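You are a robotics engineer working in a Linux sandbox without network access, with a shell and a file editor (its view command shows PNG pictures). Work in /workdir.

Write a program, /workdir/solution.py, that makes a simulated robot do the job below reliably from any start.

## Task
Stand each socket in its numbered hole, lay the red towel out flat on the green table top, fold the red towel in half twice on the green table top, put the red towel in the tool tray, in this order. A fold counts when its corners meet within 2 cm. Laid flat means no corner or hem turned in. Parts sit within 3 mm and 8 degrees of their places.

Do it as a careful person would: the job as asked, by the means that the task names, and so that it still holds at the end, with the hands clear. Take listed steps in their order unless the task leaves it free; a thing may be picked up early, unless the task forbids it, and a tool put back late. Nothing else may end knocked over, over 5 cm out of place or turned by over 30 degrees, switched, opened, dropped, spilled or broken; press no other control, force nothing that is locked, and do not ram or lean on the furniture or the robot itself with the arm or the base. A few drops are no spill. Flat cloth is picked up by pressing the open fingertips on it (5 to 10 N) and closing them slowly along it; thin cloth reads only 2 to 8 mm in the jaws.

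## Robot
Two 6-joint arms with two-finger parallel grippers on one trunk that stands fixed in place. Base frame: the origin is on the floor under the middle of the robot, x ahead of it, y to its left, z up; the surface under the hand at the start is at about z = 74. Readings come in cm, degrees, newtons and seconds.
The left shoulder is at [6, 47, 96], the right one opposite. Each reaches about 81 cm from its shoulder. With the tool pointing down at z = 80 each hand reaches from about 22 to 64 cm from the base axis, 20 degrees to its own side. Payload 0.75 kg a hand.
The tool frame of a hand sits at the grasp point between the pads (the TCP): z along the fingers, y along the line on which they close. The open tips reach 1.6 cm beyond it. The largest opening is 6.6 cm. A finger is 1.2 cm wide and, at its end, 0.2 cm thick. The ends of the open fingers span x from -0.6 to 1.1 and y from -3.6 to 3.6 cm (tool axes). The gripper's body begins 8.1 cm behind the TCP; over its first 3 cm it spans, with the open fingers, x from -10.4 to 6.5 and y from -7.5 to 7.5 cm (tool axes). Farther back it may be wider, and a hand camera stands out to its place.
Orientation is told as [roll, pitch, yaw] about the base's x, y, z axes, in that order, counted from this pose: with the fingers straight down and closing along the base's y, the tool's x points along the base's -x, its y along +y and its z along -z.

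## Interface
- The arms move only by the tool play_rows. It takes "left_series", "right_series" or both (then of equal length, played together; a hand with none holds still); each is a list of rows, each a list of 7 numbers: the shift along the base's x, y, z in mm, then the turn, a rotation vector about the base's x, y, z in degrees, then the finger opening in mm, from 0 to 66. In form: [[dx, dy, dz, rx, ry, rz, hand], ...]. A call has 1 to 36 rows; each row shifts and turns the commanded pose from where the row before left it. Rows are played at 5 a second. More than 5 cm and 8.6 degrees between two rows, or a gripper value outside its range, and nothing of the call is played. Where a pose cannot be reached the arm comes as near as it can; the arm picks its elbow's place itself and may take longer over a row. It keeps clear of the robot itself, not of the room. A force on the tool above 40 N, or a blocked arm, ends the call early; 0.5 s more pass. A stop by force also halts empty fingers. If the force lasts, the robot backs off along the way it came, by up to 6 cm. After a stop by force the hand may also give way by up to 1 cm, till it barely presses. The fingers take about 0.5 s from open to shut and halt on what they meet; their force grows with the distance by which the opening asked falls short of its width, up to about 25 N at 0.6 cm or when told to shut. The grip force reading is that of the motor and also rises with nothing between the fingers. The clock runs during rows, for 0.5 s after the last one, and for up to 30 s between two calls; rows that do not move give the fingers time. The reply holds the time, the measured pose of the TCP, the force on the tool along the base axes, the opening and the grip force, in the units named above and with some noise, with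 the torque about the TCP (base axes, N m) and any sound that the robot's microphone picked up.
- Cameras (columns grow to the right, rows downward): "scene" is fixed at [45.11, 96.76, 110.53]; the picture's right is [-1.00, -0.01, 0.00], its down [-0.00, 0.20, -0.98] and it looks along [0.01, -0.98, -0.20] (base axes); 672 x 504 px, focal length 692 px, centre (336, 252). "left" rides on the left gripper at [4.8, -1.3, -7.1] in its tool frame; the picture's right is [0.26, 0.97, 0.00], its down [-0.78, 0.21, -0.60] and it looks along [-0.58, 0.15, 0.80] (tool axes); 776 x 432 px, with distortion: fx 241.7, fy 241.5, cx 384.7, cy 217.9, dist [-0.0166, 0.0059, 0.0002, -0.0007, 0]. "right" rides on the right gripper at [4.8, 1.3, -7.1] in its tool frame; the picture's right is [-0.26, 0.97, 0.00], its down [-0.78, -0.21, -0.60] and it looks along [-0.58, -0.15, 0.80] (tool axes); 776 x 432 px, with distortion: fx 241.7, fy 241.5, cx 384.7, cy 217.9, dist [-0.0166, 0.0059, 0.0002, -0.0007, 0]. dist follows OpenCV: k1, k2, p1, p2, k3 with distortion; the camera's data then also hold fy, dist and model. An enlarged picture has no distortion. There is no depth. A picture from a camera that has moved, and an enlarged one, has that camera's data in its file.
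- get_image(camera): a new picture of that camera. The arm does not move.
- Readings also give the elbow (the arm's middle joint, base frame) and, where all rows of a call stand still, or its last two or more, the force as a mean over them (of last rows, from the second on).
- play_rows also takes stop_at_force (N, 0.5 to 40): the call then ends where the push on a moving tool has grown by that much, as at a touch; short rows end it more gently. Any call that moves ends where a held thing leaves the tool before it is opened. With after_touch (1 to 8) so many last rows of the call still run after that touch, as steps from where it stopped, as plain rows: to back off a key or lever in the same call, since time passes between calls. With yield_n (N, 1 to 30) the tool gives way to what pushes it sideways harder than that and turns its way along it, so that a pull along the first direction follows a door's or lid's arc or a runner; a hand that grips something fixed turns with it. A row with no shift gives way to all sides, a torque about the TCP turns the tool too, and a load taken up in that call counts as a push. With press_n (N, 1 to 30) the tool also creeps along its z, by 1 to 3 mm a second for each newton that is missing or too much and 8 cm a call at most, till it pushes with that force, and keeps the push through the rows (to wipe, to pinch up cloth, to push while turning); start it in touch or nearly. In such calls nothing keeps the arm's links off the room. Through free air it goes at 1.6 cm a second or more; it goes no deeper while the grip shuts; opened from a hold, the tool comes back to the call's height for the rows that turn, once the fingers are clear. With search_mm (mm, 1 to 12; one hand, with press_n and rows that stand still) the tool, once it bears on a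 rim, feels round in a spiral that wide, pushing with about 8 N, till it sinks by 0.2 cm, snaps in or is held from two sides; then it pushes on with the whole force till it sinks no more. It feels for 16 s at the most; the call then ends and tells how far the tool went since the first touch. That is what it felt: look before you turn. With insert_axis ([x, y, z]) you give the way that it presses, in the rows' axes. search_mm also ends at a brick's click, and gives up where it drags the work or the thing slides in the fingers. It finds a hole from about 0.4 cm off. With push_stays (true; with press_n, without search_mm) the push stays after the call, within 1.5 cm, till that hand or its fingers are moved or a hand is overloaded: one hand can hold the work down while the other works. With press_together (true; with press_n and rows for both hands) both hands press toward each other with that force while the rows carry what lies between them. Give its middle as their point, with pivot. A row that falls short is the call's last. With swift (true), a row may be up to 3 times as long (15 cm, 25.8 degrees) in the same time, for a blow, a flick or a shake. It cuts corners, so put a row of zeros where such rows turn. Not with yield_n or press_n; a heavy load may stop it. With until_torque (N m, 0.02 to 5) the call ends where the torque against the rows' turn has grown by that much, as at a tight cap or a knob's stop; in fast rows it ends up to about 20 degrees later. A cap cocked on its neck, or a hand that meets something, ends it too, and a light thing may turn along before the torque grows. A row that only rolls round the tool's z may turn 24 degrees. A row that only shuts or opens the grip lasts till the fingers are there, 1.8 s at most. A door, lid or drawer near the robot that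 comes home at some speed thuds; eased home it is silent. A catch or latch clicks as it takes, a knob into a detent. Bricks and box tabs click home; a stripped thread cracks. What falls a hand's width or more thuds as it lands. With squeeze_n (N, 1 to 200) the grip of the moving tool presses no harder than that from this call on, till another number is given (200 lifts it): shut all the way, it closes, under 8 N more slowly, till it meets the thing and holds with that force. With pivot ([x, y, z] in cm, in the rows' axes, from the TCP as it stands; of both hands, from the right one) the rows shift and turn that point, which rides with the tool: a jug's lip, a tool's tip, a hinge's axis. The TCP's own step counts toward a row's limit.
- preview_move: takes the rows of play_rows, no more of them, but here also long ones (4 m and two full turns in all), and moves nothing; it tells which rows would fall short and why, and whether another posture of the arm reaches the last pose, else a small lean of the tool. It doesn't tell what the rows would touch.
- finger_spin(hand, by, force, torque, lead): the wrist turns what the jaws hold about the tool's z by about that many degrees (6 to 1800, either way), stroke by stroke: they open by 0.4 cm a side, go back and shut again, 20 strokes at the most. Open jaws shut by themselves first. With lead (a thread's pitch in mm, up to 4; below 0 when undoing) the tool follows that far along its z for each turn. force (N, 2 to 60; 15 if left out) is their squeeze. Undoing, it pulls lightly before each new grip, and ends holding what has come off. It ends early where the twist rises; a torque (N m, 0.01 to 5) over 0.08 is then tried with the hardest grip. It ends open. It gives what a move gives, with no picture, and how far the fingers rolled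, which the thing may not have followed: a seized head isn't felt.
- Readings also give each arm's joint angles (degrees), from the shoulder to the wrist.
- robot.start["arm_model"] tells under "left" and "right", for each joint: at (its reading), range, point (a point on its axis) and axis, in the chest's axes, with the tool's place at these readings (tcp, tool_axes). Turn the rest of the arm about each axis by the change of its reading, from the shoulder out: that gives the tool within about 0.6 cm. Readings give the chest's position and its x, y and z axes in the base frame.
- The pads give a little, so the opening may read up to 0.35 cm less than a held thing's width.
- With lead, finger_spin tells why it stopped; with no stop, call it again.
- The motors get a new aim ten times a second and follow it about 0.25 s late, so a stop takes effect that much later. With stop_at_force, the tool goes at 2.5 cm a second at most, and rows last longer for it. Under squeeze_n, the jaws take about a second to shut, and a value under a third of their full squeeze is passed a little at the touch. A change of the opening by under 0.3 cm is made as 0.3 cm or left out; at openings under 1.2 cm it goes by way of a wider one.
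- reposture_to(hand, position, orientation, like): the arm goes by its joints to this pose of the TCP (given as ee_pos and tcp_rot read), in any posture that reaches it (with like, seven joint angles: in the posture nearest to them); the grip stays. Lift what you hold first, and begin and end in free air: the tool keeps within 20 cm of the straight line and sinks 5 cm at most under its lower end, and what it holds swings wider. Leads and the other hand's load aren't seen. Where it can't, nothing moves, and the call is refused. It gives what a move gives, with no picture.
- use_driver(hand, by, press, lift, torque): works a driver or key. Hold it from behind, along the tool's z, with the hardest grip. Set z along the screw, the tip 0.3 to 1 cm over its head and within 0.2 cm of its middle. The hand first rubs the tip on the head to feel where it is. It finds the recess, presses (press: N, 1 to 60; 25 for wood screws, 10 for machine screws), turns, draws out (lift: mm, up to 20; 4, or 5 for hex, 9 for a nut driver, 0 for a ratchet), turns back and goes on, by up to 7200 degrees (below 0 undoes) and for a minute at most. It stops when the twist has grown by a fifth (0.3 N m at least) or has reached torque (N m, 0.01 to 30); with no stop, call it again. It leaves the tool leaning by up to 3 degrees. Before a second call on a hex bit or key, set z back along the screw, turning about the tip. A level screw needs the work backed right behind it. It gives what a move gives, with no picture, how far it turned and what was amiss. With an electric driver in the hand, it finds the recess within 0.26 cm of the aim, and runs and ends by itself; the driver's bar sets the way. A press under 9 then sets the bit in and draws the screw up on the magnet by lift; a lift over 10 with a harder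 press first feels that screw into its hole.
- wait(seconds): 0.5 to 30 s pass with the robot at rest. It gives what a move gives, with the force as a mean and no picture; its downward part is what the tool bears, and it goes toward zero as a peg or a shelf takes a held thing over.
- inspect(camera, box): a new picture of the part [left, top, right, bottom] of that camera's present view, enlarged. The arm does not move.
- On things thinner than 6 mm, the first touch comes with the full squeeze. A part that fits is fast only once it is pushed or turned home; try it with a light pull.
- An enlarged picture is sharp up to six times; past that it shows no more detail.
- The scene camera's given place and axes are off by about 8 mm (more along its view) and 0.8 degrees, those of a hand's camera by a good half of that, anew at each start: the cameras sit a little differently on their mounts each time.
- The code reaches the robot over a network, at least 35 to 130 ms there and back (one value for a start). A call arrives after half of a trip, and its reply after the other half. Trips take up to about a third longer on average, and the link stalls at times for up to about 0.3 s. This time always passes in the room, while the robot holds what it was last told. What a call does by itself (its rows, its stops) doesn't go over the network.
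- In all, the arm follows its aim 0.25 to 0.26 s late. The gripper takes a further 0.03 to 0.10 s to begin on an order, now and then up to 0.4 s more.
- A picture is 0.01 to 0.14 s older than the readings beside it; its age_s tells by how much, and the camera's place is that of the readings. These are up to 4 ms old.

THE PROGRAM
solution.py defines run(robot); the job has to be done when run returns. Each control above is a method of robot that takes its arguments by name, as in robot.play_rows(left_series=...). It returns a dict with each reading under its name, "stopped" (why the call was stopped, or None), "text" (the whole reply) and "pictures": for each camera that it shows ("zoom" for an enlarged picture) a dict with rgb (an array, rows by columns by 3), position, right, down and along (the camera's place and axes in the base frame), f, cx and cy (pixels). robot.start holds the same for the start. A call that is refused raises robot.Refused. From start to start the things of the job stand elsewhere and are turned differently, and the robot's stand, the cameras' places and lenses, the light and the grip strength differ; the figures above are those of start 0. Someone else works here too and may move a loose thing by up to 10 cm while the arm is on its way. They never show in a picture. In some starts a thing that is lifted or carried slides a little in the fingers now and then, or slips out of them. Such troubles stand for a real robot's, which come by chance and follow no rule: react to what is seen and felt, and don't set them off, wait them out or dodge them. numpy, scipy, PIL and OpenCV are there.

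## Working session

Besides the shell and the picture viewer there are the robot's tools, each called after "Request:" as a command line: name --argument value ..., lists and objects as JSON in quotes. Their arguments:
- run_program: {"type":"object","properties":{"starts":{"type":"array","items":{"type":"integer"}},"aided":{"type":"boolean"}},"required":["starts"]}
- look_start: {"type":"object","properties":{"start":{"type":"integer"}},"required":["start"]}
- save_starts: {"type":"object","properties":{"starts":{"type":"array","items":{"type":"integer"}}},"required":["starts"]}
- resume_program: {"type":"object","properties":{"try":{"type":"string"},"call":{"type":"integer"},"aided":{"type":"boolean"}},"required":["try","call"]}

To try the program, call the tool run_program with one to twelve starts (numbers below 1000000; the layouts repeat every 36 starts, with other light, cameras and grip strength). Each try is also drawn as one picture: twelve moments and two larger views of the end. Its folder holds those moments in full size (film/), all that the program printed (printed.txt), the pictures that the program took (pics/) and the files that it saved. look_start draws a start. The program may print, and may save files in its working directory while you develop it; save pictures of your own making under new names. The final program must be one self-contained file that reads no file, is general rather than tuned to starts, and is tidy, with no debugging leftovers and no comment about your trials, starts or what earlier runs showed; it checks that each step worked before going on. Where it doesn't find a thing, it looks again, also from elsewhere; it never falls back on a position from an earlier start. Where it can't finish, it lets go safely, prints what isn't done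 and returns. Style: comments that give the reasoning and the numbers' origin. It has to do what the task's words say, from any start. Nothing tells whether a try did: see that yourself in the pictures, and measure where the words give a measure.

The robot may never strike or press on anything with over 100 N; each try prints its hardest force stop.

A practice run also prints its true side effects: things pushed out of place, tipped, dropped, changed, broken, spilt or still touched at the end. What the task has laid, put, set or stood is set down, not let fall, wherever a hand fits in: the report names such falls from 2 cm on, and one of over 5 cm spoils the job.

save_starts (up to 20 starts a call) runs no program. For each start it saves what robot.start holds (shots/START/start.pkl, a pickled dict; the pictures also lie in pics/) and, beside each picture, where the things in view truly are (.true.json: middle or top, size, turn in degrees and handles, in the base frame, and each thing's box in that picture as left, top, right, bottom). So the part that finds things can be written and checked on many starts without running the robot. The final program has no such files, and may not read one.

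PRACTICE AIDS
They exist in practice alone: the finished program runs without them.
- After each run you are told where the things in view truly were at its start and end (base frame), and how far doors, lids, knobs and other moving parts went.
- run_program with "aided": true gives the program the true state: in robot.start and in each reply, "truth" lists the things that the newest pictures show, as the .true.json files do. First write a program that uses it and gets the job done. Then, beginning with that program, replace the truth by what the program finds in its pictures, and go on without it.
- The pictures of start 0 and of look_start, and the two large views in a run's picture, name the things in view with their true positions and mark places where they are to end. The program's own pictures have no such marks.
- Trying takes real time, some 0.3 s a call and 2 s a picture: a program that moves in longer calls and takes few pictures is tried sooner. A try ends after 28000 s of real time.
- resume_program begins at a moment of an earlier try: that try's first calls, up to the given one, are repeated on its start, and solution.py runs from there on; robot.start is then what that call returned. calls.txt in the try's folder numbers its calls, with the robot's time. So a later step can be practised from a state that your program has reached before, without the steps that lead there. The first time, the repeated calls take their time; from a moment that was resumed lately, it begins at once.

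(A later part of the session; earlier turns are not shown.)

Request:
run_program --starts '[0,1,2,5,8,11,14,16,20,26,31,33]' --aided true

```text
start 0: the program ran to its end; ended at 831 s after 412 calls; force stops 0; side effects: none; picture: runs/016_start0/film.png
truly, at the start (base frame, cm): socket block middle [77.5, -44.6, 75.3], turned 77.0 degrees; thirteen millimetre socket middle [54.6, -42.2, 76.3], turned -2.0 degrees; seventeen millimetre socket middle [38.7, -52.1, 76.3], turned -2.0 degrees; nineteen millimetre socket middle [46.9, -46.9, 76.3], turned -2.0 degrees; twenty-two millimetre socket middle [54.2, -52.6, 76.3], turned -2.0 degrees; twenty-seven millimetre socket middle [39.6, -41.6, 76.3], turned -2.0 degrees; red towel middle [54.6, -22.7, 75.8], its own corners [[49.1, -19.0, 74.1], [43.8, -29.2, 75.4], [61.3, -28.1, 74.1], [65.0, -9.6, 74.1]], 32% lying open; green table top top [65.0, 7.7, 74.0], turned 90.0 degrees; tray top [47.4, -46.9, 74.4], turned -2.0 degrees; tool tray middle [47.4, -46.9, 75.1], turned -2.0 degrees
truly, at the end (base frame, cm): socket block middle [77.5, -44.6, 75.3], turned 77.0 degrees; thirteen millimetre socket middle [54.6, -42.2, 76.3], turned -2.0 degrees; seventeen millimetre socket middle [38.7, -52.1, 76.3], turned -2.0 degrees; nineteen millimetre socket middle [46.9, -46.9, 76.3], turned -2.0 degrees; twenty-two millimetre socket middle [54.2, -52.6, 76.3], turned -2.0 degrees; twenty-seven millimetre socket middle [39.6, -41.6, 76.3], turned -2.0 degrees; red towel middle [47.0, 1.9, 74.3], its own corners [[55.3, -19.7, 74.1], [39.0, -11.7, 75.0], [37.0, 22.8, 74.7], [59.3, 15.2, 74.1]], 83% lying open; green table top top [65.0, 7.7, 74.0], turned 90.0 degrees; tray top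 [47.4, -46.9, 74.4], turned -2.0 degrees
calls 412 t 831.0 wall 2089

start 1: the program ran to its end; ended at 575 s after 290 calls; force stops 0; side effects: none; picture: runs/016_start1/film.png
truly, at the start (base frame, cm): socket block middle [65.6, -42.7, 75.3], turned -29.0 degrees; thirteen millimetre socket middle [44.3, -53.4, 76.3], turned -86.0 degrees; seventeen millimetre socket middle [32.9, -38.6, 76.3], turned -86.0 degrees; nineteen millimetre socket middle [38.8, -46.2, 76.3], turned -86.0 degrees; twenty-two millimetre socket middle [33.8, -54.0, 76.3], turned -86.0 degrees; twenty-seven millimetre socket middle [43.4, -38.4, 76.3], turned -86.0 degrees; red towel middle [47.9, -16.1, 75.8], its own corners [[44.8, -13.4, 74.1], [38.8, -23.4, 77.6], [44.0, -22.3, 75.7], [63.0, -10.2, 74.1]], 29% lying open; green table top top [60.0, 7.7, 74.0], turned 90.0 degrees; tray top [38.9, -46.7, 74.4], turned -86.0 degrees; tool tray middle [38.9, -46.7, 75.1], turned -86.0 degrees
truly, at the end (base frame, cm): socket block middle [65.6, -42.7, 75.3], turned -29.0 degrees; thirteen millimetre socket middle [44.3, -53.4, 76.3], turned -86.0 degrees; seventeen millimetre socket middle [32.9, -38.6, 76.3], turned -86.0 degrees; nineteen millimetre socket middle [38.8, -46.2, 76.3], turned -86.0 degrees; twenty-two millimetre socket middle [33.8, -54.0, 76.3], turned -86.0 degrees; twenty-seven millimetre socket middle [43.4, -38.4, 76.3], turned -86.0 degrees; red towel middle [43.8, 6.1, 74.1], its own corners [[30.5, -14.1, 75.1], [55.7, -8.8, 74.2], [57.1, 26.6, 74.1], [30.6, 22.5, 76.1]], 98% lying open; green table top top [60.0, 7.7, 74.0], turned 90.0 degrees; tray top [38.9, -46.7, 74.4], turned -86.0 degrees
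calls 290 t 574.6 wall 1597

start 2: the program ran to its end; ended at 611 s after 304 calls; force stops 0; side effects: none; picture: runs/016_start2/film.png
truly, at the start (base frame, cm): socket block middle [64.3, -48.0, 75.3], turned -59.0 degrees; thirteen millimetre socket middle [46.8, -55.2, 76.3], turned -90.0 degrees; seventeen millimetre socket middle [36.4, -39.6, 76.3], turned -90.0 degrees; nineteen millimetre socket middle [41.8, -47.7, 76.3], turned -90.0 degrees; twenty-two millimetre socket middle [36.3, -55.1, 76.3], turned -90.0 degrees; twenty-seven millimetre socket middle [46.9, -40.2, 76.3], turned -90.0 degrees; red towel middle [49.4, -16.1, 75.6], its own corners [[45.2, -17.6, 74.1], [44.3, -26.8, 77.6], [50.2, -27.5, 74.1], [59.7, -5.2, 74.1]], 29% lying open; green table top top [60.0, 7.7, 74.0], turned 90.0 degrees; tray top [41.8, -48.2, 74.4], turned -90.0 degrees; tool tray middle [41.8, -48.2, 75.1], turned -90.0 degrees
truly, at the end (base frame, cm): socket block middle [64.3, -48.0, 75.3], turned -59.0 degrees; thirteen millimetre socket middle [46.8, -55.2, 76.3], turned -90.0 degrees; seventeen millimetre socket middle [36.4, -39.6, 76.3], turned -90.0 degrees; nineteen millimetre socket middle [41.8, -47.7, 76.3], turned -90.0 degrees; twenty-two millimetre socket middle [36.3, -55.1, 76.3], turned -90.0 degrees; twenty-seven millimetre socket middle [46.9, -40.2, 76.3], turned -90.0 degrees; red towel middle [44.2, 5.5, 74.1], its own corners [[30.1, -13.8, 75.3], [58.2, -12.8, 75.0], [58.5, 25.1, 74.1], [32.2, 22.0, 76.6]], 99% lying open; green table top top [60.0, 7.7, 74.0], turned 90.0 degrees; tray top [41.8, -48.2, 74.4], turned -90.0 degrees
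calls 304 t 610.9 wall 1683

start 5: the program ran to its end; ended at 622 s after 301 calls; force stops 0; side effects: none; picture: runs/016_start5/film.png
truly, at the start (base frame, cm): socket block middle [71.2, -38.2, 75.3], turned 97.0 degrees; thirteen millimetre socket middle [44.8, -54.8, 76.3], turned -95.0 degrees; seventeen millimetre socket middle [35.8, -38.4, 76.3], turned -95.0 degrees; nineteen millimetre socket middle [40.5, -46.8, 76.3], turned -95.0 degrees; twenty-two millimetre socket middle [34.4, -53.8, 76.3], turned -95.0 degrees; twenty-seven millimetre socket middle [46.2, -39.8, 76.3], turned -95.0 degrees; red towel middle [45.0, -16.9, 75.7], its own corners [[41.6, -14.8, 74.1], [36.0, -25.2, 77.6], [47.6, -31.8, 74.1], [57.1, -9.3, 74.1]], 33% lying open; green table top top [60.0, 7.7, 74.0], turned 90.0 degrees; tray top [40.5, -47.3, 74.4], turned -95.0 degrees; tool tray middle [40.5, -47.3, 75.1], turned -95.0 degrees
truly, at the end (base frame, cm): socket block middle [71.2, -38.2, 75.3], turned 97.0 degrees; thirteen millimetre socket middle [44.8, -54.8, 76.3], turned -95.0 degrees; seventeen millimetre socket middle [35.8, -38.4, 76.3], turned -95.0 degrees; nineteen millimetre socket middle [40.5, -46.8, 76.3], turned -95.0 degrees; twenty-two millimetre socket middle [34.4, -53.8, 76.3], turned -95.0 degrees; twenty-seven millimetre socket middle [46.2, -39.8, 76.3], turned -95.0 degrees; red towel middle [44.0, 5.8, 74.2], its own corners [[57.3, 26.3, 74.1], [29.8, 21.8, 75.7], [30.7, -15.1, 74.1], [56.7, -7.5, 75.1]], 96% lying open; green table top top [60.0, 7.7, 74.0], turned 90.0 degrees; tray top [40.5, -47.3, 74.4], turned -95.0 degrees
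calls 301 t 622.3 wall 1793

start 8: the program ran to its end; ended at 425 s after 232 calls; force stops 0; side effects: none; picture: runs/016_start8/film.png
truly, at the start (base frame, cm): socket block middle [69.4, -48.0, 75.3], turned -57.0 degrees; thirteen millimetre socket middle [44.9, -55.0, 76.3], turned -90.0 degrees; seventeen millimetre socket middle [34.3, -39.6, 76.3], turned -90.0 degrees; nineteen millimetre socket middle [39.8, -47.6, 76.3], turned -90.0 degrees; twenty-two millimetre socket middle [34.4, -55.1, 76.3], turned -90.0 degrees; twenty-seven millimetre socket middle [44.8, -40.0, 76.3], turned -90.0 degrees; red towel middle [45.8, -18.3, 75.7], its own corners [[42.1, -18.7, 74.1], [43.0, -29.8, 77.7], [50.4, -27.5, 75.0], [50.7, -4.1, 74.1]], 30% lying open; green table top top [60.0, 7.7, 74.0], turned 90.0 degrees; tray top [39.8, -48.1, 74.4], turned -90.0 degrees; tool tray middle [39.8, -48.1, 75.1], turned -90.0 degrees
truly, at the end (base frame, cm): socket block middle [69.4, -48.0, 75.3], turned -57.0 degrees; thirteen millimetre socket middle [44.9, -55.0, 76.3], turned -90.0 degrees; seventeen millimetre socket middle [34.3, -39.6, 76.3], turned -90.0 degrees; nineteen millimetre socket middle [39.8, -47.6, 76.3], turned -90.0 degrees; twenty-two millimetre socket middle [34.4, -55.1, 76.3], turned -90.0 degrees; twenty-seven millimetre socket middle [44.8, -40.0, 76.3], turned -90.0 degrees; red towel middle [43.1, -10.6, 75.1], its own corners [[38.5, -0.6, 74.4], [35.9, -2.5, 74.1], [36.7, -4.6, 74.1], [38.0, -4.7, 74.1]], 26% lying open; green table top top [60.0, 7.7, 74.0], turned 90.0 degrees; tray top [39.8, -48.1, 74.4], turned -90.0 degrees
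calls 232 t 425.0 wall 1154

start 11: the program ran to its end; ended at 615 s after 291 calls; force stops 0; side effects: none; picture: runs/016_start11/film.png
truly, at the start (base frame, cm): socket block middle [76.1, -42.7, 75.3], turned 139.0 degrees; thirteen millimetre socket middle [43.9, -53.2, 76.3], turned -89.0 degrees; seventeen millimetre socket middle [33.2, -37.8, 76.3], turned -89.0 degrees; nineteen millimetre socket middle [38.8, -45.7, 76.3], turned -89.0 degrees; twenty-two millimetre socket middle [33.4, -53.3, 76.3], turned -89.0 degrees; twenty-seven millimetre socket middle [43.7, -38.2, 76.3], turned -89.0 degrees; red towel middle [46.4, -16.0, 75.8], its own corners [[43.3, -13.4, 74.1], [37.8, -24.6, 77.6], [44.4, -24.0, 75.4], [61.9, -9.2, 74.1]], 32% lying open; green table top top [60.0, 7.7, 74.0], turned 90.0 degrees; tray top [38.8, -46.2, 74.4], turned -89.0 degrees; tool tray middle [38.8, -46.2, 75.1], turned -89.0 degrees
truly, at the end (base frame, cm): socket block middle [76.1, -42.7, 75.3], turned 139.0 degrees; thirteen millimetre socket middle [43.9, -53.2, 76.3], turned -89.0 degrees; seventeen millimetre socket middle [33.2, -37.8, 76.3], turned -89.0 degrees; nineteen millimetre socket middle [38.8, -45.7, 76.3], turned -89.0 degrees; twenty-two millimetre socket middle [33.4, -53.3, 76.3], turned -89.0 degrees; twenty-seven millimetre socket middle [43.7, -38.2, 76.3], turned -89.0 degrees; red towel middle [43.4, 4.9, 74.2], its own corners [[30.0, -14.2, 75.6], [54.8, -14.0, 74.1], [53.2, 24.8, 74.1], [31.1, 20.5, 76.1]], 91% lying open; green table top top [60.0, 7.7, 74.0], turned 90.0 degrees; tray top [38.8, -46.2, 74.4], turned -89.0 degrees
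calls 291 t 615.1 wall 1699

start 14: the program ran to its end; ended at 970 s after 465 calls; force stops 0; side effects: none; picture: runs/016_start14/film.png
truly, at the start (base frame, cm): socket block middle [74.7, -42.3, 75.3], turned 28.0 degrees; thirteen millimetre socket middle [44.6, -53.3, 76.3], turned -88.0 degrees; seventeen millimetre socket middle [33.6, -38.1, 76.3], turned -88.0 degrees; nineteen millimetre socket middle [39.4, -45.9, 76.3], turned -88.0 degrees; twenty-two millimetre socket middle [34.2, -53.6, 76.3], turned -88.0 degrees; twenty-seven millimetre socket middle [44.1, -38.3, 76.3], turned -88.0 degrees; red towel middle [47.7, -13.5, 75.6], its own corners [[43.2, -12.1, 74.1], [42.6, -24.8, 77.6], [50.8, -23.8, 74.1], [58.1, -3.5, 74.1]], 32% lying open; green table top top [60.0, 7.7, 74.0], turned 90.0 degrees; tray top [39.4, -46.4, 74.4], turned -88.0 degrees; tool tray middle [39.4, -46.4, 75.1], turned -88.0 degrees
truly, at the end (base frame, cm): socket block middle [74.7, -42.3, 75.3], turned 28.0 degrees; thirteen millimetre socket middle [44.6, -53.3, 76.3], turned -88.0 degrees; seventeen millimetre socket middle [33.6, -38.1, 76.3], turned -88.0 degrees; nineteen millimetre socket middle [39.4, -45.9, 76.3], turned -88.0 degrees; twenty-two millimetre socket middle [34.2, -53.6, 76.3], turned -88.0 degrees; twenty-seven millimetre socket middle [44.1, -38.3, 76.3], turned -88.0 degrees; red towel middle [44.0, 4.8, 74.2], its own corners [[57.5, 25.0, 74.1], [29.1, 21.2, 75.1], [30.1, -15.5, 74.1], [55.5, -10.6, 74.1]], 97% lying open; green table top top [60.0, 7.7, 74.0], turned 90.0 degrees; tray top [39.4, -46.4, 74.4], turned -88.0 degrees
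calls 465 t 969.9 wall 2552

start 16: the program ran to its end; ended at 605 s after 297 calls; force stops 0; side effects: none; picture: runs/016_start16/film.png
truly, at the start (base frame, cm): socket block middle [75.0, -50.1, 75.3], turned -178.0 degrees; thirteen millimetre socket middle [43.1, -55.2, 76.3], turned -91.0 degrees; seventeen millimetre socket middle [32.8, -39.6, 76.3], turned -91.0 degrees; nineteen millimetre socket middle [38.2, -47.6, 76.3], turned -91.0 degrees; twenty-two millimetre socket middle [32.6, -55.1, 76.3], turned -91.0 degrees; twenty-seven millimetre socket middle [43.3, -40.2, 76.3], turned -91.0 degrees; red towel middle [51.2, -15.2, 75.7], its own corners [[46.8, -16.0, 74.1], [44.7, -26.1, 77.6], [50.4, -23.3, 74.1], [60.2, -6.3, 74.1]], 28% lying open; green table top top [60.0, 7.7, 74.0], turned 90.0 degrees; tray top [38.2, -48.1, 74.4], turned -91.0 degrees; tool tray middle [38.2, -48.1, 75.1], turned -91.0 degrees
truly, at the end (base frame, cm): socket block middle [75.0, -50.1, 75.3], turned -178.0 degrees; thirteen millimetre socket middle [43.1, -55.2, 76.3], turned -91.0 degrees; seventeen millimetre socket middle [32.8, -39.6, 76.3], turned -91.0 degrees; nineteen millimetre socket middle [38.2, -47.6, 76.3], turned -91.0 degrees; twenty-two millimetre socket middle [32.6, -55.1, 76.3], turned -91.0 degrees; twenty-seven millimetre socket middle [43.3, -40.2, 76.3], turned -91.0 degrees; red towel middle [43.6, 2.1, 74.1], its own corners [[57.0, -18.3, 74.1], [29.9, -14.5, 75.7], [30.1, 22.1, 74.9], [58.1, 19.9, 75.5]], 98% lying open; green table top top [60.0, 7.7, 74.0], turned 90.0 degrees; tray top [38.2, -48.1, 74.4], turned -91.0 degrees
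calls 297 t 604.6 wall 1684

start 20: the program ran to its end; ended at 587 s after 286 calls; force stops 0; side effects: none; picture: runs/016_start20/film.png
truly, at the start (base frame, cm): socket block middle [68.0, -49.9, 75.3], turned -53.0 degrees; thirteen millimetre socket middle [36.4, -42.3, 76.3], turned 93.0 degrees; seventeen millimetre socket middle [47.8, -57.2, 76.3], turned 93.0 degrees; nineteen millimetre socket middle [41.8, -49.5, 76.3], turned 93.0 degrees; twenty-two millimetre socket middle [46.9, -41.7, 76.3], turned 93.0 degrees; twenty-seven millimetre socket middle [37.3, -57.3, 76.3], turned 93.0 degrees; red towel middle [45.8, -18.8, 75.4], its own corners [[41.2, -16.2, 74.1], [38.6, -28.5, 77.6], [49.0, -29.6, 74.1], [56.0, -8.1, 74.1]], 35% lying open; green table top top [60.0, 7.7, 74.0], turned 90.0 degrees; tray top [41.8, -49.0, 74.4], turned 93.0 degrees; tool tray middle [41.8, -49.0, 75.1], turned 93.0 degrees
truly, at the end (base frame, cm): socket block middle [68.0, -49.9, 75.3], turned -53.0 degrees; thirteen millimetre socket middle [36.4, -42.3, 76.3], turned 93.0 degrees; seventeen millimetre socket middle [47.8, -57.2, 76.3], turned 93.0 degrees; nineteen millimetre socket middle [41.8, -49.5, 76.3], turned 93.0 degrees; twenty-two millimetre socket middle [46.9, -41.7, 76.3], turned 93.0 degrees; twenty-seven millimetre socket middle [37.3, -57.3, 76.3], turned 93.0 degrees; red towel middle [44.0, 2.1, 74.2], its own corners [[56.8, -18.3, 74.1], [29.7, -12.7, 74.5], [36.8, 21.7, 74.6], [56.0, 18.2, 75.5]], 87% lying open; green table top top [60.0, 7.7, 74.0], turned 90.0 degrees; tray top [41.8, -49.0, 74.4], turned 93.0 degrees
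calls 286 t 587.0 wall 1553

start 26: the program ran to its end; ended at 575 s after 286 calls; force stops 0; side effects: none; picture: runs/016_start26/film.png
truly, at the start (base frame, cm): socket block middle [70.8, -45.9, 75.3], turned 99.0 degrees; thirteen millimetre socket middle [45.1, -54.9, 76.3], turned -89.0 degrees; seventeen millimetre socket middle [34.4, -39.5, 76.3], turned -89.0 degrees; nineteen millimetre socket middle [40.0, -47.4, 76.3], turned -89.0 degrees; twenty-two millimetre socket middle [34.6, -55.0, 76.3], turned -89.0 degrees; twenty-seven millimetre socket middle [44.9, -39.9, 76.3], turned -89.0 degrees; red towel middle [48.3, -17.0, 75.8], its own corners [[43.9, -16.9, 74.1], [41.1, -28.2, 77.1], [50.3, -23.2, 74.1], [55.2, -2.7, 74.1]], 26% lying open; green table top top [60.0, 7.7, 74.0], turned 90.0 degrees; tray top [40.0, -47.9, 74.4], turned -89.0 degrees; tool tray middle [40.0, -47.9, 75.1], turned -89.0 degrees
truly, at the end (base frame, cm): socket block middle [70.8, -45.9, 75.3], turned 99.0 degrees; thirteen millimetre socket middle [45.1, -54.9, 76.3], turned -89.0 degrees; seventeen millimetre socket middle [34.4, -39.5, 76.3], turned -89.0 degrees; nineteen millimetre socket middle [40.0, -47.4, 76.3], turned -89.0 degrees; twenty-two millimetre socket middle [34.6, -55.0, 76.3], turned -89.0 degrees; twenty-seven millimetre socket middle [44.9, -39.9, 76.3], turned -89.0 degrees; red towel middle [42.9, 0.4, 74.1], its own corners [[55.0, -20.6, 74.1], [31.6, -12.3, 75.0], [30.4, 20.9, 75.0], [58.4, 17.2, 74.1]], 97% lying open; green table top top [60.0, 7.7, 74.0], turned 90.0 degrees; tray top [40.0, -47.9, 74.4], turned -89.0 degrees
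calls 286 t 575.2 wall 1529

start 31: the program ran to its end; ended at 582 s after 296 calls; force stops 0; side effects: none; picture: runs/016_start31/film.png
truly, at the start (base frame, cm): socket block middle [71.5, -44.5, 75.3], turned -176.0 degrees; thirteen millimetre socket middle [49.9, -53.6, 76.3], turned -92.0 degrees; seventeen millimetre socket middle [40.0, -37.7, 76.3], turned -92.0 degrees; nineteen millimetre socket middle [45.1, -45.9, 76.3], turned -92.0 degrees; twenty-two millimetre socket middle [39.4, -53.2, 76.3], turned -92.0 degrees; twenty-seven millimetre socket middle [50.4, -38.6, 76.3], turned -92.0 degrees; red towel middle [57.8, -17.1, 75.5], its own corners [[53.6, -15.5, 74.1], [48.1, -25.5, 77.6], [53.6, -26.2, 74.1], [69.9, -10.6, 74.1]], 31% lying open; green table top top [65.0, 7.7, 74.0], turned 90.0 degrees; tray top [45.1, -46.4, 74.4], turned -92.0 degrees; tool tray middle [45.1, -46.4, 75.1], turned -92.0 degrees
truly, at the end (base frame, cm): socket block middle [71.5, -44.5, 75.3], turned -176.0 degrees; thirteen millimetre socket middle [49.9, -53.6, 76.3], turned -92.0 degrees; seventeen millimetre socket middle [40.0, -37.7, 76.3], turned -92.0 degrees; nineteen millimetre socket middle [45.1, -45.9, 76.3], turned -92.0 degrees; twenty-two millimetre socket middle [39.4, -53.2, 76.3], turned -92.0 degrees; twenty-seven millimetre socket middle [50.4, -38.6, 76.3], turned -92.0 degrees; red towel middle [45.7, 2.5, 74.4], its own corners [[56.0, -17.0, 74.1], [37.5, -12.7, 74.2], [38.5, 21.7, 74.3], [54.8, 19.3, 74.1]], 73% lying open; green table top top [65.0, 7.7, 74.0], turned 90.0 degrees; tray top [45.1, -46.4, 74.4], turned -92.0 degrees
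calls 296 t 581.9 wall 1589

start 33: the program ran to its end; ended at 592 s after 285 calls; force stops 0; side effects: none; picture: runs/016_start33/film.png
truly, at the start (base frame, cm): socket block middle [68.8, -44.8, 75.3], turned -124.0 degrees; thirteen millimetre socket middle [47.3, -55.3, 76.3], turned -92.0 degrees; seventeen millimetre socket middle [37.3, -39.5, 76.3], turned -92.0 degrees; nineteen millimetre socket middle [42.5, -47.6, 76.3], turned -92.0 degrees; twenty-two millimetre socket middle [36.8, -55.0, 76.3], turned -92.0 degrees; twenty-seven millimetre socket middle [47.8, -40.3, 76.3], turned -92.0 degrees; red towel middle [53.5, -19.0, 75.7], its own corners [[49.7, -20.4, 74.1], [47.7, -30.1, 77.6], [59.2, -31.3, 74.1], [62.8, -9.8, 74.1]], 31% lying open; green table top top [60.0, 7.7, 74.0], turned 90.0 degrees; tray top [42.5, -48.1, 74.4], turned -92.0 degrees; tool tray middle [42.5, -48.1, 75.1], turned -92.0 degrees
truly, at the end (base frame, cm): socket block middle [68.8, -44.8, 75.3], turned -124.0 degrees; thirteen millimetre socket middle [47.3, -55.3, 76.3], turned -92.0 degrees; seventeen millimetre socket middle [37.3, -39.5, 76.3], turned -92.0 degrees; nineteen millimetre socket middle [42.5, -47.6, 76.3], turned -92.0 degrees; twenty-two millimetre socket middle [36.8, -55.0, 76.3], turned -92.0 degrees; twenty-seven millimetre socket middle [47.8, -40.3, 76.3], turned -92.0 degrees; red towel middle [45.7, 1.4, 74.1], its own corners [[65.3, -13.3, 74.3], [65.0, 16.0, 74.1], [27.0, 16.1, 74.1], [27.4, -11.4, 74.1]], 99% lying open; green table top top [60.0, 7.7, 74.0], turned 90.0 degrees; tray top [42.5, -48.1, 74.4], turned -92.0 degrees
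calls 285 t 591.4 wall 1690
```

```bash
cd /workdir/dev; cat p4_towel.py
```

```text
from p3_sockets import *  # dev


# ---------------------------------------------------------------------------- seeing the towel

CLOTH = TABLE + 0.15                # the top of one flat layer
FLAT = np.array([29.3, 39.3])       # depth and width of the flat towel's outline, measured in pictures


def quadrilateral(line):
    """The corners where the four straight sides of a line meet, as [left, right][near, far]."""
    corners = cv2.boxPoints(cv2.minAreaRect(line.astype(np.float32))).astype(float)
    for within in (3.0, 1.2, 0.8):
        sides = []
        for a, b in zip(corners, np.roll(corners, -1, 0)):
            along, off = own(np.r_[(a + b) / 2, bearing(b - a)], line).T
            points = line[(np.abs(off) < within) & (np.abs(along) < 0.42 * norm(b - a))]
            fit = cv2.fitLine(np.float32(points if len(points) > 8 else [a, b]), cv2.DIST_L1, 0, 0.01, 0.01).ravel()
            sides.append(np.r_[left_of(fit[:2]), -left_of(fit[:2]) @ fit[2:]])
        meets = np.cross(np.roll(sides, 1, 0), sides)
        corners = meets[:, :2] / meets[:, 2:]
    return np.array([side[np.argsort(side[:, 0])] for side in corners[np.argsort(-corners[:, 1])].reshape(2, 2, 2)])


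class Tip:
    """A point of the outline that sticks out. likeness (0 to 1) tells how like a corner it looks."""

    def __init__(self, index, place, inward, likeness):
        self.index, self.place, self.inward, self.likeness = index, place, inward, likeness


class Outline:
    """The towel as it lies, from several views: it covers what no view shows bare."""

    def __init__(self, views):
        self.views = views
        self.plan = plan = Plan((20, -64), (90, 40), 0.15)
        red, bare = [], []
        for view in views:
            free, (hue, saturation, value) = unhidden(view), view.colours()
            seen = view.sees(plan, TABLE, 1.6)
            other = view.green() | ((hue > 24) & (saturation > 0.4) & (value > 0.15))
            red.append((view.from_above(plan, CLOTH, np.float32(view.red() & free)) > 0.5) & seen)
            bare.append((view.from_above(plan, CLOTH, np.float32(other & free)) > 0.5) & seen)
        self.red, self.bare = np.sum(red, 0), np.sum(bare, 0)
        cloth = cv2.morphologyEx(np.uint8((self.red > 0) & (self.bare == 0)), cv2.MORPH_CLOSE, disc(2))
        contour = max(cv2.findContours(cloth, cv2.RETR_EXTERNAL, cv2.CHAIN_APPROX_NONE)[0], key=cv2.contourArea)
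        self.area = cv2.contourArea(contour) * plan.cell ** 2
        self.mask = cv2.drawContours(np.zeros_like(cloth), [contour], -1, 1, -1)
        line = plan.place(contour[:, 0, ::-1])
        line = ndimage.gaussian_filter1d(line, 1.0, axis=0, mode="wrap")
        line = np.r_[line, line[:1]]
        length = np.r_[0, np.cumsum(norm(np.diff(line, axis=0)))]
        at = np.arange(0, length[-1], 0.25)
        self.line = np.stack([np.interp(at, length, each) for each in line.T], -1)
        self.middle = plan.points[self.mask > 0].mean(0)
        self.corners = quadrilateral(self.line)
        outward, leftward = self.corners[:, 1] - self.corners[:, 0], self.corners[0] - self.corners[1]
        self.depths, self.widths = norm(outward), norm(leftward)
        self.outward, self.leftward = unit(outward.sum(0)), unit(leftward.sum(0))
        self.dents = norm(self.corners[:, :, None] - self.line).min(-1)

    def bends(self, span):
        """At each point of the outline, the inner angle between chords of this length, and the way in."""
        steps = int(span / 0.25)
        ahead, behind = (unit(np.roll(self.line, k, 0) - self.line) for k in (-steps, steps))
        angle = (bearing(behind.T) - bearing(ahead.T)) % (2 * np.pi)
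        return angle, direction(bearing(ahead.T) + angle / 2).T

    def tips(self):
        """A corner is square both close by and farther off, and lies flat: folds stand up, so
        that some views show red beyond the outline."""
        (angle, inward), (wide, _) = self.bends(3.0), self.bends(6.0)
        outside = cv2.distanceTransform(1 - self.mask, cv2.DIST_L2, 3) * self.plan.cell
        spill = self.plan.points[(self.red > 0) & (outside > 0.2) & (outside < 3)]
        tips = []
        for i in np.flatnonzero((angle == ndimage.minimum_filter1d(angle, 17, mode="wrap")) & (angle < 150 * DEG)):
            spilt = min((norm(spill - self.line[i]) < 4).sum() * self.plan.cell ** 2, 3)
            unlike = ((angle[i] / DEG - 92) / 22) ** 2 + ((wide[i] / DEG - 90) / 18) ** 2 + spilt / 3
            tips.append(Tip(i, self.line[i], inward[i], 1 / (1 + unlike)))
        return tips

    def bow(self, a, b):
        """How far the outline between two tips strays from the straight line, on average."""
        first, last = min((a.index, b.index), (b.index, a.index), key=lambda ends: (ends[1] - ends[0]) % len(self.line))
        points = np.roll(self.line, -first, 0)[:(last - first) % len(self.line)]
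        return np.abs((points - a.place) @ left_of(unit(b.place - a.place))).mean()

    def is_flat(self):
        """A corner turned in by 2 cm leaves a dent of 1.4; a turned hem is wider than 1.2."""
        return (self.area > 0.97 * FLAT.prod() and self.dents.max() < 1.4
                and self.depths.min() > FLAT[0] - 1.2 and self.widths.min() > FLAT[1] - 1.2)


# ---------------------------------------------------------------------------- handling the towel

MIDDLE = 4.0                # y on which the towel is worked: the left hand, which folds last, has less far to reach
HAND_GAP = 3.5              # the robot itself stops hands that are within 1.3 by hand_gap()
HOLDS = 0.1                 # one layer reads 0.17 in the jaws, and none reads 0
CORNER_BITE = 4.5


def tipped(tip, axes):
    """The pose that has the fingertips at tip."""
    return tip - TIP * axes[:, 2], axes


def shifted(pose, shift):
    return pose[0] + shift, pose[1]


def reaching(arm, tip, heading, tilt=15 * DEG):
    """A pose in free air with the fingertips at tip. The hand has this heading and tilt, and then
    leans away from the shoulder as little as it must to get there."""
    tip = np.array(tip, float)
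    out = at_height(left_of(direction(arm.radial(tip))), 0)
    poses = [tipped(tip, turn(-more * out) @ hand_axes(heading, tilt))
             for more in sorted(np.arange(-30, 71, 2.5) * DEG, key=abs)]
    return next((pose for pose in poses if arm.margin(pose) > 2 * DEG), None) or max(poses, key=arm.margin)


def reaching_look(arm, place, roll):
    """A pose for looking down from a place, leaning out as little as it must."""
    poses = [looking(arm, place, tilt, roll) for tilt in range(-5, 50, 5)]
    return next((pose for pose in poses if arm.margin(pose) > 8 * DEG), poses[-1])


def heading_of(arm):
    """The heading that a hand would have with level jaws."""
    return arm.radial(arm.tip()) + wrap(bearing(arm.pose()[1][:, 1]) - np.pi / 2 - arm.radial(arm.tip()))


class Grip:
    """A pinch at the towel's edge. The inner finger lands on the cloth at spot, and the other one
    an opening farther out; across is the angle from the outer finger to the inner one."""

    def __init__(self, arm, spot, across, heading, tilt, opening):
        self.arm, self.spot, self.across, self.opening = arm, spot, across, opening
        self.heading, self.tilt = heading, tilt
        self.place = spot - opening / 2 * direction(across)
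        self.press, self.follow = 4.0, 0.0

    def pose(self, height):
        return tipped(at_height(self.place, TABLE + height), hand_axes(self.heading, self.tilt))

    def turned_over(self, hinge):
        """The heading that fits the cloth once it is turned over about a line with this bearing."""
        return self.heading + wrap(2 * (hinge - self.across) + np.pi)


class Towel:
    def __init__(self, rig, obstacles):
        self.rig, self.obstacles = rig, obstacles
        self.outline = None
        self.let_go, self.span = np.zeros((0, 2)), 0     # where the last spreading ended, and how wide

    # ------------------------------------------------------------ looking

    def look(self):
        """See the towel from four places, which between them leave nothing hidden by the fingers."""
        rig, views = self.rig, []
        shift = MIDDLE if self.outline is not None else -14
        for x, y, roll in ((43, 16, 30), (38, 15, -30)):
            rig.move({arm: [reaching_look(arm, (x, shift + arm.side * y, 105), arm.side * roll)] for arm in rig.arms},
                     speed=20, rest=2, openings=dict.fromkeys(rig.arms, FULL_OPEN))
            views += [rig.look(arm) for arm in rig.arms]
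        self.outline = o = Outline(views)
        keep('outline', (self.outline.line, 4))  # dev
        note('OUTLINE area', int(o.area), 'middle', o.middle, o.depths, o.widths, o.dents.ravel()); tw('seen')  # dev

    # ------------------------------------------------------------ choosing grips

    def unobstructed(self, grip):
        place, axes = grip.pose(0)
        tips = np.array([[0, side * grip.opening / 2, TIP] for side in (-1, 1)] * 10)
        points = place + np.linspace(tips, HAND_CORNERS, 6).reshape(-1, 3) @ axes.T
        return (points[:2, 0].min() > self.rig.front + 0.5 and self.rig.wall_gap((place, axes)) > 1
                and all(((beyond(pose, size, points) > 1.5) | (points[:, 2] > top + 1)).all() for pose, size, top in self.obstacles))

    def grips_at(self, arm, spot, across, leeway, opening):
        """The grips with level jaws that an arm can take at a spot, each with its cost, the best first.
        They close along across, or off it by up to leeway."""
        found = []
        for off, side in itertools.product(np.arange(-leeway, leeway + 1e-6, 15 * DEG), (-1, 1)):
            swing = wrap(across + off + side * np.pi / 2 - arm.radial(spot))
            if abs(swing) > 110 * DEG:
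                continue
            for tilt in np.arange(0, 36, 5) * DEG:
                grip = Grip(arm, spot, across + off, arm.radial(spot) + swing, tilt, opening)
                if min(arm.margin(grip.pose(height)) for height in (-1, 4)) > 0 and self.unobstructed(grip):
                    found.append((abs(off) + tilt + 0.2 * abs(swing), grip))
                    break
        return sorted(found, key=lambda each: each[0])

    def corner_grips(self, arm, place, inward, leeway=45 * DEG):
        return self.grips_at(arm, place + CORNER_BITE * inward, bearing(inward), leeway, CORNER_BITE + 0.6)

    def pair(self, left, right):
        """The best two of these grips that the hands can take together, keeping apart on their way."""
        for (_, a), (_, b) in sorted(itertools.product(left, right), key=lambda two: two[0][0] + two[1][0]):
            if all(self.rig.hand_gap(*[between(grip.arm.pose(), grip.pose(4), share) for grip in (a, b)]) > HAND_GAP
                   for share in (0.5, 0.75, 1)):
                return [a, b]
        return None

    def promise(self, a, b):
        """How likely two tips are to be the ends of one edge, best of a long one."""
        held = [(norm(self.let_go - tip.place) < 7).any() for tip in (a, b)]
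        likeness = [max(tip.likeness, 0.5 * was) for tip, was in zip((a, b), held)]
        length, straight = norm(a.place - b.place), 1 / (1 + (self.outline.bow(a, b) / 1.5) ** 2)
        edge = 1 + straight * np.interp(length, [24, 27, 33, 36, 40, 42], [0.2, 0.5, 0.6, 2, 2, 0])
        # What a long edge has left unspread, the other long edge puts right. After a short edge
        # or a diagonal, a long edge starts from either of the corners that were held.
        next_best = sum(held) == (0 if 30 < self.span < 38 else 1)
        return (np.sqrt(np.prod(likeness)) * edge * np.interp(length, [15, 22, 40, 44], [0.8, 1, 1, 0.4])
                * (1 if next_best else 0.25 if all(held) else 0.5))

    def spreading_grips(self):
        rig = self.rig
        pairs = [(a, b) for a, b in itertools.permutations(self.outline.tips(), 2)
                 if norm(a.place - b.place) > 16 and unit(a.place - b.place)[1] > -0.3]
        for a, b in sorted(pairs, key=lambda two: -self.promise(*two) * (1 + 0.05 * unit(two[0].place - two[1].place)[1])):
            grips = self.pair(self.corner_grips(rig.left, a.place, a.inward), self.corner_grips(rig.right, b.place, b.inward))
            if grips:
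                note('CHOSEN', self.promise(a, b), *[x for t in (a, b) for x in (t.place, t.likeness, label(t.place))], 'best', max(self.promise(*p) for p in pairs))  # dev
                return grips
        return None

    # ------------------------------------------------------------ taking hold and letting go

    def holding(self, arms):
        return all(arm.opening > HOLDS for arm in arms)

    def pinch(self, grips):
        """Press the open fingertips on the cloth, close them along it and lift; True if all hold."""
        rig, arms = self.rig, [grip.arm for grip in grips]
        for arm in rig.arms:
            if arm not in arms:
                rig.go(arm, looking(arm, (36, 32 * arm.side, 100), 0), speed=20)
        rig.move({grip.arm: [reaching(grip.arm, at_height(grip.place, TABLE + 9), grip.heading, grip.tilt)] for grip in grips},
                 speed=20, openings={grip.arm: grip.opening for grip in grips})
        rig.move({grip.arm: [grip.pose(3)] for grip in grips}, speed=8)
        rig.move({grip.arm: [grip.pose(1.2)] for grip in grips}, speed=5)
        # The shoulder is a spring: the hand presses with 19000 / reach^2 N for each cm that it is held back.
        depths = {grip.arm: grip.press * norm(grip.place - grip.arm.shoulder[:2]) ** 2 / 19000 for grip in grips}
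        goals = {grip.arm: grip.pose(0.2 + 0.8 * np.sin(grip.tilt) - depths[grip.arm]) for grip in grips}
        rig.move({arm: [goals[arm]] for arm in arms}, speed=3, rest=1)
        short = {arm: (arm.pose()[0] - goals[arm][0])[2] for arm in arms}
        for grip in grips:  # dev
            grip.log = dict(arm=grip.arm.name, call=CLOCK[1], tilt=round(grip.tilt / DEG), short=short[grip.arm], depth=depths[grip.arm], off=grip.arm.tip() - at_height(grip.place, TABLE), across=grip.across, spot=grip.spot, before=tw(None), opening=grip.opening, press=grip.press, follow=grip.follow)  # dev
        shares = np.array([0.3, 0.55, 0.8, 1, 1])
        rig.play({grip.arm: grip.arm.rows([shifted(grip.arm.pose(), at_height(share * grip.follow * (grip.spot - grip.place), 0)) for share in shares]) for grip in grips},
                 {grip.arm: [*np.linspace(grip.opening, 1.4, 5)[1:], 0.0] for grip in grips})
        for grip in grips: grip.log.update(shut=grip.arm.opening, shuttip=grip.arm.tip(), shutc=tw(None))  # dev
        rig.move({arm: [shifted(arm.pose(), (short[arm] + 3) * UP)] for arm in arms}, speed=5)
        for grip in grips: grip.log.update(lifted=grip.arm.opening, motor=rig.robot.last[grip.arm.name + '_gripper_force'], tip=grip.arm.tip(), corners=tw(None))  # dev
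        note('pinch', *[(g.log['arm'], g.opening, g.press, g.follow, g.log['tilt'], g.log['shut'], g.log['lifted'], g.log['motor']) for g in grips]); tw('pinched')  # dev
        for grip in grips: keep('grip' + grip.arm.name, grip.log)  # dev
        if self.holding(arms):
            return True
        self.set_down(arms)
        return False

    def carry(self, ways, **options):
        """Take the fingertips along ways ({arm: [(tip, heading), ...]}); True if the towel came along."""
        done = self.rig.move({arm: [reaching(arm, *stop) for stop in way] for arm, way in ways.items()}, **options)
        return done and self.holding(ways)

    def set_down(self, arms):
        """Lower whatever the hands still hold to the table, well inside its edge, and let go."""
        def way(arm):
            x, y, z = arm.tip()
            x = np.clip(x, self.rig.front + 12, 56) if z > TABLE + 6 else x
            return [reaching(arm, (x, y, height), heading_of(arm)) for height in (min(z, TABLE + 6), TABLE + 1.5)]

        self.rig.move({arm: way(arm) for arm in arms}, speed=10)
        self.release(arms)

    def release(self, arms):
        rig = self.rig
        rig.jaws({arm: [3.0] for arm in arms})
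        tw('opened')  # dev
        rig.move({arm: [shifted(arm.pose(), 4 * UP)] for arm in arms}, speed=5)
        tw('left')  # dev
        rig.move({arm: [looking(arm, arm.tip() + 10 * UP, 15)] for arm in arms}, speed=15)

    # ------------------------------------------------------------ laying out

    def stretch(self):
        """Part the hands until the cloth between them holds them back, then slacken it; gives their distance."""
        rig, lag = self.rig, 0

        def part(by):
            before = norm(rig.left.tip() - rig.right.tip())
            rig.move({arm: [shifted(arm.pose(), [0, arm.side * by / 2, 0])] for arm in rig.arms}, speed=4, rest=1)
            return before, norm(rig.left.tip() - rig.right.tip())

        width = 0
        while lag < 0.8 and width < 50 and self.holding(rig.arms):
            before, width = part(2.0)
            lag = max(lag + 2.0 - (width - before), 0)
        return part(-lag - 1.0)[1]

    def spread(self, grips):
        """Lift the towel by two grips, stretch it between them and lay it down while drawing it toward the robot."""
        rig = self.rig
        if not self.pinch(grips):
            return False
        line, centre = grips[0].spot - grips[1].spot, (grips[0].spot + grips[1].spot) / 2
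        spin = wrap(np.pi / 2 - bearing(line))
        turns_over = (self.outline.middle - centre) @ left_of(line) > 0
        headings = {}
        for grip in grips:
            heading = spin + (grip.turned_over(bearing(line)) if turns_over else grip.heading)
            headings[grip.arm] = -grip.arm.side * np.clip(-grip.arm.side * heading, 0, 100 * DEG)
        width = max(norm(line) - 1.5, 18)

        def rising(grip, share):
            half = (norm(line) + share * (width - norm(line))) / 2 * direction(bearing(line) + share * spin)
            place = centre + share * ((50, MIDDLE) - centre) + grip.arm.side * half
            return at_height(place, TABLE + 8 + 16 * share), grip.heading + share * (headings[grip.arm] - grip.heading)

        def through(stops, **options):
            return self.carry({arm: [((x, MIDDLE + arm.side * width / 2, TABLE + height), headings[arm]) for x, height in stops]
                               for arm in rig.arms}, **options)

        note('spread', turns_over, int(spin / DEG), *[(int(g.heading / DEG), int(headings[g.arm] / DEG)) for g in grips], 'gap', rig.hand_gap(*[reaching(g.arm, *rising(g, 1)) for g in grips]))  # dev
        held = self.carry({grip.arm: [rising(grip, share) for share in (0.1, 0.4, 0.7, 1)] for grip in grips}, speed=12)
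        if held:
            width = self.stretch()
            note('eased', width, rig.left.opening, rig.right.opening); tw('taut')  # dev
            top, near = (36, rig.front + 6) if width < 29 else (26.5, rig.front + 8)
            held = self.holding(rig.arms) and through([(58, top + 1), (68, top + 2)], speed=12, rest=2)
            tw('far')  # dev
            held = (held and through([(58, top - 3), (47, top / 2 - 1), (near + 5, 4.5), (near + 2, 2.2)], speed=10)
                    and through([(near, 1.0)], speed=4))
            tw('down')  # dev
        self.let_go, self.span = np.array([arm.tip()[:2] for arm in rig.arms if held]).reshape(-1, 2), width
        self.release(rig.arms) if held else self.set_down(rig.arms)
        return held

    def draw_in(self):
        """Drag the towel by one hand to where both can reach it."""
        rig, goal = self.rig, np.array([45, MIDDLE])
        arm = rig.left if self.outline.middle[1] > MIDDLE else rig.right
        for tip in sorted(self.outline.tips(), key=lambda tip: norm(tip.place - goal)):
            for _, grip in self.corner_grips(arm, tip.place, tip.inward, 90 * DEG)[:1]:
                to = grip.place + goal - self.outline.middle - arm.shoulder[:2]
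                to = arm.shoulder[:2] + unit(to) * min(norm(to), 69)
                if self.pinch([grip]):
                    self.carry({arm: [(at_height(grip.place, TABLE + 7), grip.heading), (at_height(to, TABLE + 5.5), arm.radial(to))]}, speed=12)
                    self.set_down([arm])
                self.let_go = np.zeros((0, 2))
                return

    def flatten(self):
        for _ in range(12):
            if self.outline.is_flat():
                return True
            grips = norm(self.outline.middle - (45, MIDDLE)) < 14 and self.spreading_grips()
            self.spread(grips) if grips else self.draw_in()
            self.look()
        return False

    # ------------------------------------------------------------ folding

    def fold(self, grips, targets):
        """Carry each gripped spot over to its target on a half circle, a little flattened so that
        the cloth between stays slack."""
        if not self.pinch(grips):
            return False

        def over(grip, target, angle):
            share, radius = (1 - np.cos(angle)) / 2, norm(target - grip.spot) / 2
            heading = grip.heading + share * (grip.turned_over(bearing(target - grip.spot) + np.pi / 2) - grip.heading)
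            return at_height(grip.spot + share * (target - grip.spot), TABLE + 1.2 + 0.75 * radius * np.sin(angle)), heading

        def through(angles, **options):
            return self.carry({grip.arm: [over(grip, target, angle * DEG) for angle in angles]
                               for grip, target in zip(grips, targets)}, **options)

        arms = [grip.arm for grip in grips]
        held = through((35, 60, 85), speed=8, rest=1)
        tw('top'); note(*[arm.opening for arm in arms]); [self.rig.look(arm) for arm in arms]  # dev
        held = held and through((110, 135, 160), speed=8) and through((180,), speed=4)
        tw('down'); note('tips', *[x for g, p in zip(grips, targets) for x in (g.arm.tip(), p, g.arm.opening)])  # dev
        self.release(arms) if held else self.set_down(arms)
        return held
```

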